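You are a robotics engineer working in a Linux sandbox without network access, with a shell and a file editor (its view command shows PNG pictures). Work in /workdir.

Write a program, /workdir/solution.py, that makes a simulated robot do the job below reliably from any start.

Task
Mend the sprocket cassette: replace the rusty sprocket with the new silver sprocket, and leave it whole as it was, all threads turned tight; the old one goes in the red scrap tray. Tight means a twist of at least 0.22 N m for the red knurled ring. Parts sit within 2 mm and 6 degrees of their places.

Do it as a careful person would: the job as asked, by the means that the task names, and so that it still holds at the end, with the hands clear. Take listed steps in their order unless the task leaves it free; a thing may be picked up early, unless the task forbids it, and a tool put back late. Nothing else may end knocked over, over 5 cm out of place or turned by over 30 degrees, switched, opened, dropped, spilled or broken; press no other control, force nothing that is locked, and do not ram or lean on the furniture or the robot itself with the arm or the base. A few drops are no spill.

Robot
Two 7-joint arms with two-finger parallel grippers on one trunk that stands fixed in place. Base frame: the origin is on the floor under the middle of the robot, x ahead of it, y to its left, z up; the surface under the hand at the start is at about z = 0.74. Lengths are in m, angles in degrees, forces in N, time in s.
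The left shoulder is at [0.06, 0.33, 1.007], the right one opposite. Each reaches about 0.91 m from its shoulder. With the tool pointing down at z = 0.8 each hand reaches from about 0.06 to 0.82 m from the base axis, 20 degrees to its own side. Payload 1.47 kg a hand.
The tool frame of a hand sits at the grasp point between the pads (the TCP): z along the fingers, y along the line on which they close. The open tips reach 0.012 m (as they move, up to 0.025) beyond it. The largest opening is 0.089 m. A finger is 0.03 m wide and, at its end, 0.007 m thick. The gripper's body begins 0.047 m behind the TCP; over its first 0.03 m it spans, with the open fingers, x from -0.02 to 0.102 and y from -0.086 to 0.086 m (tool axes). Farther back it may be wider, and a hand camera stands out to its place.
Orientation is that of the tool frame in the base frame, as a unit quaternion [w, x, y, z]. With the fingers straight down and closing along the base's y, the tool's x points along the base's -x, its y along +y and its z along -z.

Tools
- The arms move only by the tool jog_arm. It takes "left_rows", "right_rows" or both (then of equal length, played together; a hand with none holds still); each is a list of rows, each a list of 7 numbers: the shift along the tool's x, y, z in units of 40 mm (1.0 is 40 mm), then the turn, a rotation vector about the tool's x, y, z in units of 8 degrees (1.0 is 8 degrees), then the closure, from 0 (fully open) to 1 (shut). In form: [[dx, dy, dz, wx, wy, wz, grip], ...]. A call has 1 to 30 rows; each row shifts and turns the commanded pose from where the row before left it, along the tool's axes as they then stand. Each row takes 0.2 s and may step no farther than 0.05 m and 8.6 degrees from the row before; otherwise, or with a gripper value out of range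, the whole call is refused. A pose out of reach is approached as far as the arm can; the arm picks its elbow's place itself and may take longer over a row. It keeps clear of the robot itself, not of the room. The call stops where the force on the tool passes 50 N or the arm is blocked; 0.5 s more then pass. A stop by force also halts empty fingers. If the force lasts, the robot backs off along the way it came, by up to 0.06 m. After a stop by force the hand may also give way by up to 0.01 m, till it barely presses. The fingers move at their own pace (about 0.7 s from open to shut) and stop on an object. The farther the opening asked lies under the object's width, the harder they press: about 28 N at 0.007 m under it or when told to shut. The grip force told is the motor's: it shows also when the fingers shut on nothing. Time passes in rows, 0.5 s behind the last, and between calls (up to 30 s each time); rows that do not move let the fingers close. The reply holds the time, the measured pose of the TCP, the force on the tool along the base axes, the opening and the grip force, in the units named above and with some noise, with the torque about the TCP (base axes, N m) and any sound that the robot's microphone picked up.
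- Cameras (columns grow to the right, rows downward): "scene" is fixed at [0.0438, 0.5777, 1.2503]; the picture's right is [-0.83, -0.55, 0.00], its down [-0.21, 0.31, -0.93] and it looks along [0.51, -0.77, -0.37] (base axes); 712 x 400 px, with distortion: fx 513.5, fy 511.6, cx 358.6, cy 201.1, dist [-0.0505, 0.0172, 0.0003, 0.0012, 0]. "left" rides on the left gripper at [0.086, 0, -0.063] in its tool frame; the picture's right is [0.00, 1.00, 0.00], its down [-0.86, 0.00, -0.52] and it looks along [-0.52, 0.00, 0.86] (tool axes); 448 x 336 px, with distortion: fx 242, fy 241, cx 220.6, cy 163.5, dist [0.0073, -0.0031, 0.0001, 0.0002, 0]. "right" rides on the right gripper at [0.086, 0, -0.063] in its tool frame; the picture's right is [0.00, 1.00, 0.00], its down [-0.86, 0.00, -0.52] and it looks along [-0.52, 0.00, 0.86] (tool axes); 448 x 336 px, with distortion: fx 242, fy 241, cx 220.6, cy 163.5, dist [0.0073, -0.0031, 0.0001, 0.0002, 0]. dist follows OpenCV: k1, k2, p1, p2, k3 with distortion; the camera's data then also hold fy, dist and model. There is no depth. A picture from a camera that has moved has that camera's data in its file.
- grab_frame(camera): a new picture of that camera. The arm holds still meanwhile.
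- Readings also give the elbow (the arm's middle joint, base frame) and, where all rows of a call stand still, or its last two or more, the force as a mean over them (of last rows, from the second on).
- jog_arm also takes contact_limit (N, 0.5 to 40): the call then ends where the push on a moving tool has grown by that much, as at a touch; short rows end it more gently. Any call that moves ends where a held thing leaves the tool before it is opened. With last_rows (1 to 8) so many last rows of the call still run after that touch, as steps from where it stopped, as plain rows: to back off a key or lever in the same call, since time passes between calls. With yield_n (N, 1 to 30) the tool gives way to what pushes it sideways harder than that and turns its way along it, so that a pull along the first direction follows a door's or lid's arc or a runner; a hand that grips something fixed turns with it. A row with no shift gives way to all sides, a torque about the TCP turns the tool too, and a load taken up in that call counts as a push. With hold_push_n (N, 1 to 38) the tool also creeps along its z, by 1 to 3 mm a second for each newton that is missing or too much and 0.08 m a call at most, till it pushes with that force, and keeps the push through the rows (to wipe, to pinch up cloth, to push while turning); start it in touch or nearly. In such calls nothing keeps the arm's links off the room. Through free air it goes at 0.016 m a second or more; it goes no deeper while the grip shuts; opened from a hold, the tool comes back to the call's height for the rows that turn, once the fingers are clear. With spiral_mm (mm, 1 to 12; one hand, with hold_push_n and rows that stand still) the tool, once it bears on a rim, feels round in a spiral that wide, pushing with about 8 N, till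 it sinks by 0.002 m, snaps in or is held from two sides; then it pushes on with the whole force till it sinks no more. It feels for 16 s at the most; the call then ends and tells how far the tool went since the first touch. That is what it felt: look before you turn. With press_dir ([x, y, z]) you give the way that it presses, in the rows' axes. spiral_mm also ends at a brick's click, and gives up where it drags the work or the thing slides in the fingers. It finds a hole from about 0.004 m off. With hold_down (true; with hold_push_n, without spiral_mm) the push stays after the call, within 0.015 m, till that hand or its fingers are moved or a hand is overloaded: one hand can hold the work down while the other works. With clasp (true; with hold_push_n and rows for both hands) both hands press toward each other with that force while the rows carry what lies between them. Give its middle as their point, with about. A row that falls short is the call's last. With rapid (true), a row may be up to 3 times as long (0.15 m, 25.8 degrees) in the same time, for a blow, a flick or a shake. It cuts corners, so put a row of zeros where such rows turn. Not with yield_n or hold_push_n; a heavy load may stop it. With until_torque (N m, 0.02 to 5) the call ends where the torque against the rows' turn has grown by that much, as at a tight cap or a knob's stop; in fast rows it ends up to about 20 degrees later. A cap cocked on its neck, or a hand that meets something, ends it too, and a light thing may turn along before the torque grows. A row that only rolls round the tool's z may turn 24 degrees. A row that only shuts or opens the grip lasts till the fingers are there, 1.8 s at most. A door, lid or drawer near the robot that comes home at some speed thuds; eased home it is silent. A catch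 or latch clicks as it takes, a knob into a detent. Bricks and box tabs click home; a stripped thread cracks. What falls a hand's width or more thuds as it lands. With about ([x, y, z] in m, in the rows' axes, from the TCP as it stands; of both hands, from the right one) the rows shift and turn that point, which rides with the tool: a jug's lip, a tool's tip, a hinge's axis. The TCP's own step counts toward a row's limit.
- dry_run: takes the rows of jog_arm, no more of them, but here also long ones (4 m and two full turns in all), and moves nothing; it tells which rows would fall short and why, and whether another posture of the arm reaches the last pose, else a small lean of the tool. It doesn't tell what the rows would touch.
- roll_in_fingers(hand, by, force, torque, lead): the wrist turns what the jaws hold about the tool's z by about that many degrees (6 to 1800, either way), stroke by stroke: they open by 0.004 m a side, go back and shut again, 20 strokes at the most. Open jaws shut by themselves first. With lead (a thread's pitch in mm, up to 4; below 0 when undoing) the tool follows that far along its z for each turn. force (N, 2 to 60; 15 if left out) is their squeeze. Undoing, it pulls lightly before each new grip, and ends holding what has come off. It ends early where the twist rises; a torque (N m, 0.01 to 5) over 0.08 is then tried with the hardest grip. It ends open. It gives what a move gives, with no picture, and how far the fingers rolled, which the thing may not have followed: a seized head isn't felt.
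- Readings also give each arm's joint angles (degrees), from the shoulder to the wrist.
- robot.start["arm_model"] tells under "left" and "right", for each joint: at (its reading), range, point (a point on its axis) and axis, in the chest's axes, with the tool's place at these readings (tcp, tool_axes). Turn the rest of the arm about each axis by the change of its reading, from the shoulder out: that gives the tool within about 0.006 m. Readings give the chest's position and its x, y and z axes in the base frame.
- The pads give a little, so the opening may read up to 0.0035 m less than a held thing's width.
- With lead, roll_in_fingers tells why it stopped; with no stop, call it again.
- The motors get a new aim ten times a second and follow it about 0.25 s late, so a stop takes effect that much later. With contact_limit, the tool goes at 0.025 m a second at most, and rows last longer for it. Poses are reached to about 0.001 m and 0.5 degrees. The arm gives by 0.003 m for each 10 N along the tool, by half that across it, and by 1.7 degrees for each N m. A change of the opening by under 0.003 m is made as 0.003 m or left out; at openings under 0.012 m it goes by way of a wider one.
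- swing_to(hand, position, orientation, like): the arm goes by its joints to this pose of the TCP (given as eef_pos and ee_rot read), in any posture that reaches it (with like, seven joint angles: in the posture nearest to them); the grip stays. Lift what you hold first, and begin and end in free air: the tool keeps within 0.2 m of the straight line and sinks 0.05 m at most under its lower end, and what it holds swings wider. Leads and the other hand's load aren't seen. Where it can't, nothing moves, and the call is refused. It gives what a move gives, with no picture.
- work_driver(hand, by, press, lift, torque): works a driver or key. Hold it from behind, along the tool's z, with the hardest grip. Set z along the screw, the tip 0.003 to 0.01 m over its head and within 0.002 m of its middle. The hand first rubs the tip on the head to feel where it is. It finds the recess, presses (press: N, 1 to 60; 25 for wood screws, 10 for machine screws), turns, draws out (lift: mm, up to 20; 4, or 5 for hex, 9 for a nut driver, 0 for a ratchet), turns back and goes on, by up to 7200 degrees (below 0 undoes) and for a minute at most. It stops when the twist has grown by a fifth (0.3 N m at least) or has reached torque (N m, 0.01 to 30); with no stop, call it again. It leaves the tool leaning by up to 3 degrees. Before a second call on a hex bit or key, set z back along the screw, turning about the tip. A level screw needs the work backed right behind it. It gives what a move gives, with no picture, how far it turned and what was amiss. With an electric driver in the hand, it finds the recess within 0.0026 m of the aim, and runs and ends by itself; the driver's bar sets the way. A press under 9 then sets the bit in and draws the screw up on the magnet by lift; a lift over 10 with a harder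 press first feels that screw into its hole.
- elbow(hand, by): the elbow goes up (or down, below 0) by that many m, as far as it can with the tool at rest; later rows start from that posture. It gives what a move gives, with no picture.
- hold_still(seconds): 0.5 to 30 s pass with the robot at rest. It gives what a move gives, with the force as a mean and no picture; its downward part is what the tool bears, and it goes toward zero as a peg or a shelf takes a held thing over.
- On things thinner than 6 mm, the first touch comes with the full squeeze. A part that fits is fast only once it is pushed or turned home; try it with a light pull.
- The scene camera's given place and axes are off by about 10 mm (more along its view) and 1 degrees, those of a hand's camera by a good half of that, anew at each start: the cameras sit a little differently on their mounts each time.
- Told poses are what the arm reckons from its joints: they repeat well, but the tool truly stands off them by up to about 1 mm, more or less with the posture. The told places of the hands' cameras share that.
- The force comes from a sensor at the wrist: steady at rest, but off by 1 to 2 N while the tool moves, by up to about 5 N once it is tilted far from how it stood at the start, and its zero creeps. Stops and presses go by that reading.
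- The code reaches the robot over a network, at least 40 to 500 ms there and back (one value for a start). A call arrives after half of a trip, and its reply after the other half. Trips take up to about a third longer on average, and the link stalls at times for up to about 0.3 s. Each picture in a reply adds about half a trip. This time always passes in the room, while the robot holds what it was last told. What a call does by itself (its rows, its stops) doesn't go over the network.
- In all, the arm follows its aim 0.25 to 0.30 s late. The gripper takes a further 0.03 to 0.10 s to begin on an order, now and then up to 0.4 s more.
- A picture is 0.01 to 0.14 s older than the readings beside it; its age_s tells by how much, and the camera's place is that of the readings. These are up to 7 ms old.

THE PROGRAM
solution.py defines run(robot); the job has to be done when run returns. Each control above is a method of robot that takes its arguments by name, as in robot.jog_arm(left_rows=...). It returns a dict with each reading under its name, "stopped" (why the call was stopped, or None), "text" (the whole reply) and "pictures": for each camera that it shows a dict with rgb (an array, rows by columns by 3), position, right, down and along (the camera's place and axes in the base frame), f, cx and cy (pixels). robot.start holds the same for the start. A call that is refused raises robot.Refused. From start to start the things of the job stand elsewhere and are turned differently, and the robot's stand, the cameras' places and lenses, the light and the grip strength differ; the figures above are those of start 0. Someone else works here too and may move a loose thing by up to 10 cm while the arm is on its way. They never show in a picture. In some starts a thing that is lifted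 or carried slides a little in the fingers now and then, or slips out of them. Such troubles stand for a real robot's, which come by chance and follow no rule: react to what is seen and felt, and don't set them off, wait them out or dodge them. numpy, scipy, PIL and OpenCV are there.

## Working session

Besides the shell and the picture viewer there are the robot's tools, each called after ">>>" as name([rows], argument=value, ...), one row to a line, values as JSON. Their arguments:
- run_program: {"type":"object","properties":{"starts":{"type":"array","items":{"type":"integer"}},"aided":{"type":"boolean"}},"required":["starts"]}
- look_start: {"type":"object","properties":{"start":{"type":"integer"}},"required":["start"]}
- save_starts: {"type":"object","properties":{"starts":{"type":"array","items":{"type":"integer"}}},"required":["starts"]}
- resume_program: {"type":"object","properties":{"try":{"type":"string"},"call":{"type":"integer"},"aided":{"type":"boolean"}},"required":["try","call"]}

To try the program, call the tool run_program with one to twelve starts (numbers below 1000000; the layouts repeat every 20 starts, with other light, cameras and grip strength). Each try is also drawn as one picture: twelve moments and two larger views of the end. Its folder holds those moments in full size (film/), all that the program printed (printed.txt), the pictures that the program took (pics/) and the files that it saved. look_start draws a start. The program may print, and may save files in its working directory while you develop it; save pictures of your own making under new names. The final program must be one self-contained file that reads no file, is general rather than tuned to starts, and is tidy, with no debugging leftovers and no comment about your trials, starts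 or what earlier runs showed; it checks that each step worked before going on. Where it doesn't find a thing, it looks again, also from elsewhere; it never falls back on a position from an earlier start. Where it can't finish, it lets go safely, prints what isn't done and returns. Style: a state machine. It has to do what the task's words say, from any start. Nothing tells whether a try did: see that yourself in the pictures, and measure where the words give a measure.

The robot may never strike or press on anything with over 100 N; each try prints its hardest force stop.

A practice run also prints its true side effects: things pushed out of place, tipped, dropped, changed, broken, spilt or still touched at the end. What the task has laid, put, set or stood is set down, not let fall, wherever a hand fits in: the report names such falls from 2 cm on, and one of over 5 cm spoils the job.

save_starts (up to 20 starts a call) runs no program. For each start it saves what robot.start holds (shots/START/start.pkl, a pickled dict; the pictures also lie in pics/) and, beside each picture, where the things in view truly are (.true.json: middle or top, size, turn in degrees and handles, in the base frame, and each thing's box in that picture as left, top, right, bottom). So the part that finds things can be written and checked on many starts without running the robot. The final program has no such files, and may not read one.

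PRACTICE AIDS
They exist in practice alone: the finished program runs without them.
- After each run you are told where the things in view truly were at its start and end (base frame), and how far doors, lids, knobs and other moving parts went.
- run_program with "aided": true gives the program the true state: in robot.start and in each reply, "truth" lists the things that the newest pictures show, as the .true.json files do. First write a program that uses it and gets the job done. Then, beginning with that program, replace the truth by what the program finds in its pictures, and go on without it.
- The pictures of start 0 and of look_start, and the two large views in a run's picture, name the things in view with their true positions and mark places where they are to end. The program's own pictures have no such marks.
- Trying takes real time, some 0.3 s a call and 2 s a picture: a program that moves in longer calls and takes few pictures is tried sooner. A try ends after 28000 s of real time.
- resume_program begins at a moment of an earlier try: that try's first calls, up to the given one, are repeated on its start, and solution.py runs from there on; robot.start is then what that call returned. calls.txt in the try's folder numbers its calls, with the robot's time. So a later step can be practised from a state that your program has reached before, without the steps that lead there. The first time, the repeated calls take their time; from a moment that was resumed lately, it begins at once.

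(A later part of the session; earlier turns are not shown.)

```bash
cd /workdir; ls; ls dev runs; wc -l dev/*.py; cat dev/head.py dev/p1_vision.py dev/p2_outline.py
```

```text
dev
pics
runs
shots
solution.py
start0
dev:
base.py
build.py
c1.py
dbg.py
e1.py
e2.py
e3.py
e4.py
e5.py
e6.py
e7.py
e8.py
head.py
mont.py
off.py
p1_vision.py
p2_outline.py
p2b_parts.py
p3_find.py
p4_arm.py
p5_job.py
t1.py
t2.py
t3.py
t4.py
t5.py
t6.py
vis.py

runs:
002_start0
003_start0
004_start0
005_start0
006_start0
007_start0
008_start0
009_start0
010_start0
011_start11
011_start12
011_start14
011_start16
011_start2
011_start6
011_start7
011_start8
012_start0
012_start11
012_start16
012_start2
   86 dev/base.py
   10 dev/build.py
   28 dev/c1.py
   27 dev/dbg.py
   22 dev/e1.py
   19 dev/e2.py
   24 dev/e3.py
   16 dev/e4.py
   17 dev/e5.py
   11 dev/e6.py
   16 dev/e7.py
   17 dev/e8.py
   46 dev/head.py
   16 dev/mont.py
   24 dev/off.py
  119 dev/p1_vision.py
  129 dev/p2_outline.py
  165 dev/p2b_parts.py
   34 dev/p3_find.py
  200 dev/p4_arm.py
  553 dev/p5_job.py
   23 dev/t1.py
   32 dev/t2.py
   22 dev/t3.py
   28 dev/t4.py
   32 dev/t5.py
   20 dev/t6.py
   20 dev/vis.py
 1756 total
"""Mend a sprocket cassette: swap the rusty sprocket for the silver one and screw the ring tight.

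One arm works at the hub. It lays the ring and the two small sprockets on bare table, scraps the
rusty one and builds the stack up again. The other arm helps where something lies out of reach.
Lengths are in m and angles in degrees unless said otherwise.
"""
import math
from collections import Counter

import cv2
import numpy as np
from scipy.optimize import least_squares
from scipy.spatial.transform import Rotation

# The robot
TABLE_Z = 0.74
WIDE_OPEN = 0.0889
WRIST_REACH = 0.645
WRIST_ROLL = 135.0          # how far the last joint is used to either side

# The cassette. Heights count from the top of the tight ring.
TABLE = -0.1546
PEG_TOP = TABLE + 0.029     # top of a sprocket that lies on a peg of the board
BOARD = TABLE + 0.012
HUB_RIM = -0.008
RING_FREE = 0.0064          # top of the ring where it rests on the start of its thread
OVER_AXLE = 0.046           # TCP height at which a held part passes over the axle
PITCH = 0.00106
SPLINES = 9
TIGHT = 0.22                # N m

# Half a tooth, from its middle: share of the pitch, depth under the tip.
NEW_TOOTH = ((0, 0), (0.115, 0), (0.145, 0.0007), (0.235, 0.0035), (0.315, 0.00465), (0.4, 0.0052), (0.5, 0.0055))
WORN_TOOTH = ((0, 0), (0.05, 0), (0.11, 0.0013), (0.19, 0.0033), (0.29, 0.0046), (0.4, 0.0052), (0.5, 0.0055))

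TRAY_SIZE = (0.148, 0.118)
TRAY_FLOOR, TRAY_RIM = 0.004, 0.025


class Trouble(Exception):
    """A step did not work."""


class Lost(Trouble):
    """A held part has left the fingers."""

# ---------------------------------------------------------------- pictures

def turn_z(degrees):
    c, s = math.cos(math.radians(degrees)), math.sin(math.radians(degrees))
    return np.array([[c, -s, 0.0], [s, c, 0.0], [0.0, 0.0, 1.0]])


def turn_about(vector):
    """Rotation matrix of a rotation vector in degrees."""
    return cv2.Rodrigues(np.radians(np.asarray(vector, float)))[0]


def wrap(angle, period=360.0):
    return (angle + period / 2) % period - period / 2


def at(place, z):
    return np.array([place[0], place[1], z], float)


def apart(a, b):
    return math.hypot(a[0] - b[0], a[1] - b[1])


class View:
    """A picture with its camera. `mount` (turn in degrees, shift in mm) corrects the told camera."""

    def __init__(self, picture, mount=None):
        self.rgb = np.asarray(picture["rgb"], np.float32)
        self.smooth = cv2.GaussianBlur(self.rgb, (0, 0), 0.7)
        self.told_eye = np.asarray(picture["position"], float)
        self.told_axes = np.array([picture[k] for k in ("right", "down", "along")], float)
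        self.focal = np.array([picture["f"], picture.get("fy", picture["f"])], float)
        self.middle = np.array([picture["cx"], picture["cy"]], float)
        self.dist = np.asarray(picture.get("dist", np.zeros(5)), float)
        self.clear = np.ones(self.rgb.shape[:2], np.uint8)
        self.set_mount(np.zeros(6) if mount is None else mount)

    def set_mount(self, mount):
        self.axes = turn_about(mount[:3]) @ self.told_axes
        self.eye = self.told_eye + self.told_axes.T @ np.asarray(mount[3:]) / 1000

    def project(self, points):
        q = (np.asarray(points, float) - self.eye) @ self.axes.T
        depth = np.maximum(q[..., 2], 1e-3)
        x, y = np.clip(q[..., 0] / depth, -2, 2), np.clip(q[..., 1] / depth, -2, 2)
        k1, k2, p1, p2, k3 = self.dist
        r2 = x * x + y * y
        gain = 1 + r2 * (k1 + r2 * (k2 + r2 * k3))
        u = x * gain + 2 * p1 * x * y + p2 * (r2 + 2 * x * x)
        v = y * gain + p1 * (r2 + 2 * y * y) + 2 * p2 * x * y
        return np.stack([u, v], -1) * self.focal + self.middle

    def hide(self, corners, grow=0):
        """Mark the outline of a convex body as not to be looked at."""
        hull = cv2.convexHull(np.round(self.project(corners)).astype(np.int32))
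        cv2.fillConvexPoly(self.clear, hull, 0)
        if grow:
            cv2.polylines(self.clear, [hull], True, 0, 2 * grow)

    def sample(self, pixels, image=None):
        """Colours at a 2-d array of pixels, and which of them are in sight."""
        pixels = pixels.astype(np.float32)
        colours = cv2.remap(self.smooth if image is None else image, pixels[..., 0], pixels[..., 1],
                            cv2.INTER_CUBIC, borderMode=cv2.BORDER_REPLICATE)
        seen = cv2.remap(self.clear, pixels[..., 0], pixels[..., 1], cv2.INTER_NEAREST)
        return colours, seen > 0

    def plan(self, grid, z):
        """The picture laid out on the level plane at height z."""
        return self.sample(self.project(grid.points(z)))


class Grid:
    """A square raster on a level plane: rows run along x, columns along y."""

    def __init__(self, middle, half, cell):
        steps = np.arange(-round(half / cell), round(half / cell) + 1) * cell
        self.cell = cell
        self.x, self.y = np.meshgrid(middle[0] + steps, middle[1] + steps, indexing="ij")

    def points(self, z):
        return np.stack([self.x, self.y, np.full_like(self.x, z)], -1)

    def place(self, index):
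        return np.array([self.x[index], self.y[index]])

    def distance(self, place):
        return np.hypot(self.x - place[0], self.y - place[1])

    def polar(self, radius):
        """Radius and angle of the cells of a filter kernel."""
        steps = np.arange(-math.ceil(radius / self.cell), math.ceil(radius / self.cell) + 1) * self.cell
        x, y = np.meshgrid(steps, steps, indexing="ij")
        return np.hypot(x, y), np.arctan2(y, x)

    def mean(self, image, inner, outer):
        """Mean of the image over an annulus round each cell."""
        r, _ = self.polar(outer)
        kernel = ((r >= inner) & (r <= outer)).astype(np.float32)
        return correlate(image, kernel / kernel.sum())


def correlate(image, kernel):
    return cv2.filter2D(np.asarray(image, np.float32), -1, kernel.astype(np.float32),
                        borderType=cv2.BORDER_CONSTANT)


def peak(score):
    return np.unravel_index(np.argmax(score), score.shape)


def ramp(value, low, high):
    return np.clip((value - low) / (high - low), 0, 1)


def redness(rgb):
    r, g, b = np.moveaxis(rgb, -1, 0)
    return ramp((r - 2 * g + b) / (r + g + b + 20), 0.08, 0.22) * ramp((r - b) / (r + b + 20), 0.1, 0.2)

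# ---------------------------------------------------------------- outlines of the parts

def circle(radius, z=0.0, count=72):
    angle = np.arange(count) * 2 * math.pi / count
    return np.stack([radius * np.cos(angle), radius * np.sin(angle), np.full(count, z)], -1)


class Outline:
    """Rim of a part's top face in the part's own frame, and points on that face.

    With `wall`, the foot of a side wall that high is the silhouette on the camera's side.
    """

    def __init__(self, rim, face, wall=None):
        along = np.roll(rim, -1, 0) - np.roll(rim, 1, 0)
        self.along = along / np.linalg.norm(along, axis=1, keepdims=True)
        self.outward = np.cross(self.along, [0.0, 0.0, 1.0])
        self.rim, self.face, self.wall = rim, face, wall


def toothed(teeth, radius, tooth):
    """Outline of a sprocket whose x axis runs through a gap between two teeth."""
    share, depth = np.array(tooth).T
    angle = np.linspace(0, 2 * math.pi, 200 * teeth + 1)
    r = radius - np.interp(np.abs(angle * teeth / (2 * math.pi) % 1 - 0.5), share, depth)
    x, y = r * np.cos(angle), r * np.sin(angle)
    length = np.r_[0, np.cumsum(np.hypot(np.diff(x), np.diff(y)))]
    marks = np.arange(24 * teeth) * length[-1] / (24 * teeth)
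    rim = np.stack([np.interp(marks, length, x), np.interp(marks, length, y), np.zeros(len(marks))], -1)
    return Outline(rim, circle(radius - depth[-1] - 0.0012))


class Edges:
    """The picture's edges that lie within `reach` pixels of an outline placed in the room."""

    def __init__(self, view, outline, place, axes, reach):
        face, seen = view.sample(view.project(outline.face @ axes.T + place)[None])
        self.colour = np.median(face[seen] if seen.any() else face[0], axis=0)
        sight = (view.eye - place) @ axes - outline.rim
        facing = np.sum(sight * outline.outward, 1) / np.abs(sight[:, 2])
        points, usable = outline.rim.copy(), facing < 0.1
        if outline.wall:
            points[~usable, 2] -= outline.wall
            usable[:] = True
        pixels = view.project(points @ axes.T + place)
        ahead = view.project((points + 1e-4 * outline.along) @ axes.T + place) - pixels
        normal = ahead[:, ::-1] * [-1, 1] / np.linalg.norm(ahead, axis=1, keepdims=True)

        steps = np.arange(-reach - 1.5, reach + 1.75, 0.5)
        profile, seen = view.sample(pixels[:, None] + steps[:, None] * normal[:, None])
        usable &= seen.all(1)
        slope = np.linalg.norm(profile[:, 4:-2] - profile[:, 2:-4], axis=2)
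        fitting = likeness(profile[:, :-6], self.colour)
        best = np.argmax(slope * fitting * np.exp(-0.5 * (steps[3:-3] / reach) ** 2), axis=1)
        row = np.arange(len(best))
        for _ in range(2):
            best = np.clip(best, 1, slope.shape[1] - 2)
            best += np.argmax([slope[row, best + k] for k in (-1, 0, 1)], axis=0) - 1
        found = usable & (best > 0) & (best < slope.shape[1] - 1)
        best = np.clip(best, 1, slope.shape[1] - 2)
        before, top, after = (slope[row, best + k] for k in (-1, 0, 1))
        offset = steps[best + 3] + 0.25 * np.clip((after - before) / np.maximum(2 * top - before - after, 1e-3), -1, 1)
        weight = ramp(top, 2.0, 10.0) * ramp(fitting[row, best], 0.05, 0.5)
        found &= weight > 0

        self.view, self.expected = view, int(usable.sum())
        self.points, self.normal, self.weight = points[found], normal[found], weight[found]
        self.pixels = (pixels + offset[:, None] * normal)[found]

    def misses(self, place, axes):
        return np.sum((self.view.project(self.points @ axes.T + place) - self.pixels) * self.normal, 1)

    def cost(self, place, axes):
        """Residuals that grow only slowly for stray edges."""
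        miss = self.misses(place, axes)
        return 1.5 * np.sign(miss) * np.sqrt(self.weight * np.log1p((miss / 0.4) ** 2))

    def agreement(self, place, axes):
        """Share of the outline in sight that an edge bears out."""
        return float(np.sum(self.weight * (np.abs(self.misses(place, axes)) < 0.6))) / max(self.expected, 40)


def likeness(rgb, colour):
    """1 where the hue is that of `colour` and the brightness not far from it."""
    total, wanted = rgb.sum(-1) + 60, colour.sum() + 60
    tint = (colour + 20) / wanted
    hue = np.linalg.norm((rgb + 20) / total[..., None] - tint, axis=-1)
    hue /= 0.035 + 0.2 * np.linalg.norm(tint - 1 / 3)
    return np.exp(-0.5 * (hue ** 2 + (np.log(np.maximum(total, 1) / wanted) / 0.35) ** 2))


class Sighting:
    """Where a part is: the middle of its top face, its axes, and how well the picture agrees."""

    def __init__(self, place, axes, quality=0.0):
        self.place, self.axes, self.quality = np.asarray(place, float), axes, quality

    def carried(self, place, axes):
        """This pose, given in a frame that stands at `place` with `axes`, in the room."""
        return Sighting(place + axes @ self.place, axes @ self.axes, self.quality)

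    def within(self, place, axes):
        """The reverse of `carried`."""
        return Sighting(axes.T @ (self.place - place), axes.T @ self.axes, self.quality)

    @property
    def yaw(self):
        return math.degrees(math.atan2(self.axes[1, 0] - self.axes[0, 1], self.axes[0, 0] + self.axes[1, 1]))

    @property
    def tilt(self):
        return math.degrees(math.acos(min(1.0, self.axes[2, 2])))


def fit_outline(views, outline, guess, z_spread, tilt_spread):
    """Lay the outline on the pictures' edges. The spreads (mm, degrees) say how sure the guess is."""
    spread = np.array([20, 20, z_spread, tilt_spread, tilt_spread, 20])

    def pose(x):
        return guess.place + x[:3] / 1000, turn_about(x[3:]) @ guess.axes

    x = np.zeros(6)
    for reach in (3.5, 2.5, 2.0, 1.5):
        edges = [Edges(view, outline, *pose(x), reach) for view in views]
        x = least_squares(lambda y: np.concatenate([e.cost(*pose(y)) for e in edges] + [y / spread]),
                          x, method="lm", max_nfev=80).x
    return Sighting(*pose(x), np.mean([e.agreement(*pose(x)) for e in edges]))
```

```bash
cd /workdir; cat dev/p2b_parts.py dev/p3_find.py dev/p4_arm.py
```

```text
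# ---------------------------------------------------------------- the parts

class Part:
    """A flat round part. `seat` is the height of its top in the cassette, `bite` how deep it is gripped."""

    def __init__(self, name, radius, seat, height, bite, touch_gap, outline):
        self.name, self.radius, self.seat, self.height = name, radius, seat, height
        self.bite, self.touch_gap, self.outline = bite, touch_gap, outline
        self.width = 2 * radius - 0.0004
        self.seen = None            # where it was last seen lying loose
        self.oriented = False       # whether that sighting tells its whole turn
        self.home_yaw = None        # how it was turned in the cassette

    def find(self, view, around, within, heights, guess=None, z_spread=2.0, tilt_spread=3.0):
        """The best sighting near `around` with its top at one of the heights, or None."""
        guesses = [guess] if guess else []
        grid = Grid(around, within + self.radius + 0.01, 0.001)
        for z in heights:
            score, yaw = self.match(view, grid, z)
            score[grid.distance(around) > within] = 0
            for _ in range(3):
                best = peak(score)
                if score[best] < 0.2:
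                    break
                guesses.append(Sighting(at(grid.place(best), z), turn_z(yaw[best])))
                score[grid.distance(grid.place(best)) < 0.004] = 0
        found = None
        for guess in guesses:
            seen = fit_outline([view], self.outline, guess, z_spread, tilt_spread)
            if seen.quality > (found.quality if found else 0.35) and self.coloured(view, seen):
                found = seen
                if found.quality > 0.7:
                    break
        return found

    def coloured(self, view, seen):
        face, _ = view.sample(view.project(self.outline.face @ seen.axes.T + seen.place)[None])
        return colour_name(np.median(face[0], axis=0)) == self.colour


def colour_name(rgb):
    r, g, b = rgb / (rgb.sum() + 30)
    if r - b < 0.085:
        return "grey"
    return "red" if r - g > 0.21 else "gold" if g - b > r - g + 0.03 else "brown"


class Ring(Part):
    colour = "red"

    def __init__(self):
        outline = Outline(circle(0.0199, count=120), circle(0.016), wall=0.008)
        super().__init__("red ring", 0.0199, 0.0, 0.0124, 0.008, 0.026, outline)

    def match(self, view, grid, z):
        """For each cell: how much the red round it has the ring's shape, and a turn of no meaning."""
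        rgb, seen = view.plan(grid, z - 0.003)
        red = redness(rgb) * seen
        score = grid.mean(red, 0.013, 0.0195) - grid.mean(red, 0.0215, 0.028) - 0.2 * grid.mean(red, 0.0, 0.008)
        return score, np.zeros_like(score)

    def orient(self, view, seen, expected=None):
        return seen


class Sprocket(Part):
    def __init__(self, name, colour, teeth, radius, seat, tooth=NEW_TOOTH):
        super().__init__(name, radius, seat, 0.005, 0.004, 0.042, toothed(teeth, radius, tooth))
        self.colour, self.teeth = colour, teeth

    def match(self, view, grid, z):
        """For each cell: how much the band round it looks like the teeth, and how they are turned."""
        rgb, seen = view.plan(grid, z - 0.0007)
        seen = seen.astype(np.float32)
        rgb = rgb * seen[..., None]
        r, angle = grid.polar(self.radius)
        inner, outer = self.radius - 0.0048, self.radius - 0.0008
        band = (r >= inner) & (r <= outer)
        wave = band * np.exp(1j * self.teeth * angle) / band.sum()

        def ripple(image):
            return correlate(image, wave.real) + 1j * correlate(image, wave.imag)

        share = grid.mean(seen, inner, outer)
        cover = np.maximum(share, 0.01)[..., None]
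        mean = grid.mean(rgb, inner, outer) / cover
        spread = np.sum(grid.mean(rgb * rgb, inner, outer) / cover - mean * mean, -1)
        solid = (self.radius - 0.0078, self.radius - 0.0058)
        own = grid.mean(rgb, *solid) / np.maximum(grid.mean(seen, *solid), 0.01)[..., None] - mean
        own /= np.linalg.norm(own, axis=-1, keepdims=True) + 1e-3
        swing = np.sum((ripple(rgb) - mean * ripple(seen)[..., None]) / cover * own, -1)
        score = math.sqrt(2) * np.abs(swing) / np.sqrt(np.maximum(spread, 0) + 30) * ramp(share, 0.3, 0.7)
        return score, (np.degrees(np.angle(swing)) + 180) / self.teeth

    def orient(self, view, seen, expected=None):
        """Turn the sighting on by whole teeth till its x axis runs through a notch of the bore.

        The teeth tell the turn finely but only up to their pitch; the notches tell which tooth it is.
        """
        def colours(*radii):
            points = np.stack([circle(r, count=360) for r in radii])
            return view.sample(view.project(points @ seen.axes.T + seen.place))[0]

        hollow = np.linalg.norm(colours(0.0168, 0.0172, 0.0176) - colours(0.0192), axis=2).mean(0)
        usual = cv2.GaussianBlur(np.tile(hollow, 3)[None], (0, 0), 25)[0, 360:720]
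        notches = np.mean((hollow - usual) / (usual + 8) * np.exp(1j * SPLINES * np.radians(np.arange(360))))
        turns = np.arange(self.teeth) * 360 / self.teeth
        cost = (wrap(turns - np.degrees(np.angle(notches)) / SPLINES, 360 / SPLINES) * abs(notches) / 0.2) ** 2
        if expected is not None:
            cost += np.minimum((wrap(seen.yaw + turns - expected) / 5) ** 2, 4)
        log("   notch", self.name, abs(notches), wrap(turns[np.argmin(cost)] - np.degrees(np.angle(notches)) / SPLINES, 40), "yaw", wrap(seen.yaw + turns[np.argmin(cost)]), "expected", expected)  #DBG
        return Sighting(seen.place, seen.axes @ turn_z(turns[np.argmin(cost)]), seen.quality)


def calibrate(views, stack, guess):
    """Find how the camera truly sits on the hand, from views of parts that lie on one upright axis.

    `stack` lists (part, height of its top). Returns the mount, the axis' place and each part's turn.
    """
    spread = np.array([0.6, 0.6, 0.6, 5, 5, 7, 50, 50] + [20] * len(stack))
    first, z = stack[0]
    grid, marks = Grid(guess, 0.065, 0.0005), {}
    for view in views:
        view.set_mount(np.zeros(6))
        score = np.where(grid.distance(guess) < 0.03, first.match(view, grid, z)[0], 0)
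        if score.max() > 0.3:
            marks[view] = view.project(at(grid.place(peak(score)), z))
    if len(marks) < 4:
        raise Trouble(f"the {first.name} is not in enough pictures")

    def axis(x):
        for view in marks:
            view.set_mount(x[:6])
        return guess[:2] + x[6:8] / 1000

    def rough(x):
        middle = at(axis(x), z)
        return np.concatenate([(view.project(middle) - mark) / 1.5 for view, mark in marks.items()] + [x / spread])

    x = least_squares(rough, np.zeros(len(spread)), loss="soft_l1").x
    grid, yaws = Grid(axis(x), 0.06, 0.001), []
    middle = peak(-grid.distance(axis(x)))
    for part, height in stack:
        teeth = getattr(part, "teeth", 1)
        matches = [part.match(view, grid, height) for view in marks]
        yaws.append(np.degrees(np.angle(sum(score[middle] * np.exp(1j * teeth * np.radians(yaw[middle]))
                                            for score, yaw in matches))) / teeth)

    def poses(x):
        place = axis(x)
        return [(at(place, height), turn_z(yaw)) for (_, height), yaw in zip(stack, yaws + x[8:])]

    def fine(x):
        return np.concatenate([e.cost(*pose) for row, pose in zip(edges, poses(x)) for e in row] + [x / spread])

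    for reach in (3.5, 3.0, 2.5, 2.0, 1.5):
        edges = [[Edges(view, part.outline, *pose, reach) for view in marks]
                 for (part, _), pose in zip(stack, poses(x))]
        x = least_squares(fine, x, method="lm").x
    log("   calibrated", x, [[e.agreement(*pose) for e in row] for row, pose in zip(edges, poses(x))])  #DBG
    if np.median([e.agreement(*poses(x)[-1]) for e in edges[-1]]) < 0.35:
        raise Trouble(f"the pictures of the {first.name} do not agree")
    return x[:6], axis(x), yaws + x[8:]


# ---------------------------------------------------------------- the table and the tray

def bare_table(view, grid, z, wood=None):
    """Which cells show nothing but the table's wood, which are in sight at all, and the wood's tone."""
    rgb, seen = view.plan(grid, z)
    rgb = cv2.GaussianBlur(rgb, (0, 0), 0.004 / grid.cell) + 4
    r, g, b = np.moveaxis(np.log(np.maximum(rgb, 1)), -1, 0)
    tone = np.stack([r - g, r - 2 * g + b, (r + g + b) / 3], -1)
    brown = seen & (r - g > 0.12) & (r - g < 0.45) & (g - b > 0.12)
    if wood is None:
        wood = np.median(tone[brown], axis=0) if brown.any() else np.zeros(3)
    off = tone - wood
    return seen & (np.abs(off[..., :2]).max(-1) < 0.055) & (np.abs(off[..., 2]) < 0.5), seen, wood


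def find_tray(view, around, table):
    """The largest red patch: its middle, the way of its long side, and whether it is the whole tray."""
    grid = Grid(around, 0.35, 0.002)
    red = np.ones(grid.x.shape, bool)
    for z in (table + 0.003, table + TRAY_RIM):
        rgb, seen = view.plan(grid, z)
        red &= seen & (redness(rgb) > 0.4)
    red = cv2.morphologyEx(red.astype(np.uint8), cv2.MORPH_OPEN, np.ones((5, 5), np.uint8))
    patches = cv2.findContours(red, cv2.RETR_EXTERNAL, cv2.CHAIN_APPROX_NONE)[0]
    patch = max(patches, key=cv2.contourArea, default=None)
    if patch is None or cv2.contourArea(patch) * grid.cell ** 2 < 0.3 * TRAY_SIZE[0] * TRAY_SIZE[1]:
        return None
    cells = patch[:, 0, ::-1].astype(np.float32)
    middle, size, angle = cv2.minAreaRect(cells)
    whole = np.abs(np.sort(size)[::-1] * grid.cell - TRAY_SIZE).max() < 0.012
    place = grid.place((0, 0)) + np.array(middle) * grid.cell
    return place, angle + (90 if size[1] > size[0] else 0), whole


# ---------------------------------------------------------------- an arm

DOWN = np.diag([-1.0, 1.0, -1.0])
UPRIGHT = np.zeros(2)


def tool_axes(yaw, lean=UPRIGHT):
    """The tool pointing down. At yaw 0 it closes along y, with its camera toward the robot."""
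    return turn_about([lean[0], lean[1], 0.0]) @ turn_z(yaw) @ DOWN


def yaw_and_lean(axes, near):
    """The reverse of `tool_axes`, with the yaw within half a turn of `near`."""
    hinge = np.cross([0.0, 0.0, -1.0], axes[:, 2])
    sine = np.linalg.norm(hinge)
    lean = hinge / max(sine, 1e-12) * math.degrees(math.atan2(sine, -axes[2, 2]))
    level = turn_about(lean).T @ axes @ DOWN
    return near + wrap(math.degrees(math.atan2(level[1, 0], level[0, 0])) - near), lean[:2]


def fingertips(gap):
    """How far the fingertips reach past the TCP: the fingers swing on 55 mm links."""
    return math.sqrt(0.055 ** 2 - (gap / 2 - 0.009) ** 2) - 0.03


class Arm:
    def __init__(self, robot, side):
        self.robot, self.side = robot, side
        self.sign = 1 if side == "left" else -1
        self.shoulder = np.array([0.06, 0.33 * self.sign, 1.007])
        self.opening = WIDE_OPEN
        self.mount = None           # the camera's error, once it is known
        self.wood = None            # the table's tone in this camera
        self.load = None            # the held part
        self.grasp = None           # its pose in the tool frame
        self.read(robot.start)

    def read(self, reply):
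        def reading(name):
            return np.array(reply[f"{self.side}_{name}"], float)

        self.place = reading("eef_pos")
        self.axes = Rotation.from_quat(np.roll(reading("ee_rot"), -1)).as_matrix()
        self.roll = self.sign * reading("joint angles")[6]
        self.yaw, self.lean = yaw_and_lean(self.axes, self.bearing(self.place) + 180 * self.sign + self.roll)
        self.gap, self.squeeze = float(reading("finger_gap")), float(reading("finger_force"))
        self.force, self.torque = reading("ft_force"), reading("torque")

    # What it can reach

    def bearing(self, place):
        return math.degrees(math.atan2(place[1] - self.shoulder[1], place[0] - self.shoulder[0]))

    def ceiling(self, place):
        """The highest that the TCP gets over a place, pointing down."""
        out = apart(place, self.shoulder) - 0.076
        return self.shoulder[2] - 0.247 + math.sqrt(max(WRIST_REACH ** 2 - out ** 2, 0.0))

    def nearest(self, place):
        """The place, drawn toward the shoulder till it is in reach."""
        place = np.array(place, float)
        back = at(self.shoulder - place, 0.0) / apart(self.shoulder, place)
        while self.ceiling(place) < place[2]:
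            place += 0.001 * back
        return place

    def yaw_range(self, place):
        middle = self.yaw - self.roll + self.bearing(place) - self.bearing(self.place)
        return middle - WRIST_ROLL, middle + WRIST_ROLL

    # Moves

    def jog(self, steps, **limits):
        """Play steps of shift (m) and turn (degrees) in the tool's axes. Tells whether it was stopped."""
        closure = min(1.0, max(0.0, 1 - self.opening / WIDE_OPEN))
        rows = [[*(np.asarray(step, float) / [0.04, 0.04, 0.04, 8, 8, 8]).tolist(), closure] for step in steps]
        for first in range(0, len(rows), 30):
            reply = self.robot.jog_arm(**{f"{self.side}_rows": rows[first:first + 30]}, **limits)
            self.read(reply)
            log_call(self, reply, len(rows), limits)  #DBG
            if self.load and not self.holds(self.load):
                raise Lost(f"the {self.load.name} slipped out of the fingers")
            if reply["stopped"]:
                return True
        return False

    def steps(self, place, yaw, lean=UPRIGHT, stride=0.04):
        """Steps along a straight line, which dips where it would leave the arm's reach."""
        count = max(1, math.ceil((abs(yaw - self.yaw) + np.linalg.norm(lean - self.lean)) / 8.2))
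        while True:
            shares = np.linspace(0, 1, count + 1)
            points = self.place + shares[:, None] * (place - self.place)
            points[1:, 2] = [min(point[2], self.ceiling(point) + 0.002) for point in points[1:]]
            if np.linalg.norm(np.diff(points, axis=0), axis=1).max() <= stride or count > 150:
                break
            count += 1
        axes = [tool_axes(self.yaw + s * (yaw - self.yaw), self.lean + s * (lean - self.lean)) for s in shares]
        return [np.r_[a.T @ (q - p), Rotation.from_matrix(a.T @ b).as_rotvec(degrees=True)]
                for p, q, a, b in zip(points, points[1:], axes, axes[1:])]

    def move(self, place, yaw=None, lean=UPRIGHT, stride=0.04):
        yaw = self.yaw if yaw is None else yaw
        stopped = self.jog(self.steps(place, yaw, lean, stride) + [np.zeros(6)])
        if stopped or apart(self.place, place) > 0.005 or abs(self.yaw - yaw) > 5:
            raise Trouble(f"the {self.side} arm did not get where it was sent")

    def rise(self, z):
        if min(z, self.ceiling(self.place)) > self.place[2] + 0.002:
            self.move(at(self.place, z))

    def settle(self, place, yaw, lean=UPRIGHT):
        """Land closely on a pose. Small corrections get lost in the joints, so each comes from above."""
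        self.move(place, yaw, lean, stride=0.01)
        for _ in range(5):
            if apart(self.place, place) < 0.00035 and abs(self.yaw - yaw) < 0.5:
                break
            down = np.array([0, 0, 0.0025, 0, 0, 0])
            self.jog(self.steps(place + [0, 0, 0.005], yaw, lean) + [np.zeros(6), down, down])

    def feel(self, distance, limit=4.0):
        """Go along the fingers till something is met. Tells whether something was."""
        count = math.ceil(abs(distance) / 0.002)
        return self.jog([[0, 0, distance / count, 0, 0, 0]] * count, contact_limit=limit)

    def twist(self, angle, lift=0.0, stride=23.0, **limits):
        count = max(1, math.ceil(abs(angle) / stride))
        return self.jog([[0, 0, -lift / count, 0, 0, -angle / count]] * count, **limits)

    # The fingers

    def open(self, gap=WIDE_OPEN):
        self.load = None
        if gap != self.opening:
            self.opening = gap
            self.jog([np.zeros(6)])

    def holds(self, part):
        return abs(self.gap - part.width) < 0.004 and self.squeeze > 8

    def grip(self, part, seen):
        self.open(part.width - 0.012)
        if not self.holds(part):
            self.open(part.width + 0.012)
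            raise Trouble(f"the fingers did not get hold of the {part.name}")
        self.load, self.grasp = part, seen.within(self.place, self.axes)

    def held(self):
        """Where the held part is."""
        return self.grasp.carried(self.place, self.axes)

    def touch(self, part, place, yaw=None, slack=0.004):
        """Feel the height of a part's top, expected at `place`, with the fingertips."""
        ahead = fingertips(part.touch_gap)
        self.rise(place[2] + slack + ahead + 0.002)
        self.open(part.touch_gap)
        self.move(place + [0, 0, slack + ahead + 0.002], yaw, stride=0.02)
        self.feel(2 * slack + 0.005)
        log("   touch", part.name, "found-expected", (self.place[2] - fingertips(self.gap) - place[2]) * 1000)  #DBG
        return self.place[2] - fingertips(self.gap)

    def take(self, part, seen):
        """From just over a part, put the fingers round it and grip it."""
        self.move(at(self.place, self.place[2] + 0.002))
        self.open(part.width + 0.012)
        place = seen.place + [0, 0, fingertips(part.width) - part.bite]
        self.jog(self.steps(place, self.yaw, stride=0.002), contact_limit=5.0)
        if self.place[2] > place[2] + 0.0015:
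            raise Trouble(f"the fingers do not get round the {part.name}")
        self.grip(part, seen)

    # The camera

    def look(self, past_load=False):
        reply = self.robot.grab_frame(camera=self.side)
        log_truth(reply)  #DBG
        return self.view(reply["pictures"][self.side], past_load)

    def view(self, picture, past_load=False):
        view = View(picture, self.mount)
        tip = fingertips(self.gap) + 0.0005
        for side in (-1, 1):
            finger = [(x, side * (self.gap / 2 + y), z) for x in (-0.016, 0.016)
                      for y, z in ((-0.0004, tip), (0.009, tip), (-0.0004, -0.03), (0.04, -0.03))]
            view.hide(np.array(finger) @ self.axes.T + self.place, 1 if self.mount is not None else 4)
        if past_load and self.load:
            body = np.vstack([circle(self.load.radius + 0.006, z) for z in (0.002, -self.load.height - 0.004)])
            view.hide(body + self.held().place)
        return view

    def inspect_load(self):
        """Measure how the held part sits in the fingers. Tells whether it could be seen."""
        part, expected, view = self.load, self.held(), self.look()
        seen = part.find(view, expected.place, 0.012, [expected.place[2]], expected, 1.5, 6.0)
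        if seen:
            self.grasp = part.orient(view, seen, expected.yaw).within(self.place, self.axes)
            log("   in hand", part.name, "offset", self.grasp.place * 1000, "moved", (seen.place - expected.place) * 1000, "tilt", seen.axes[:2, 2] * 57.3, "q", seen.quality, "at", seen.place)  #DBG
        else: log("   in hand", part.name, "NOT SEEN")  #DBG
        return seen is not None
```

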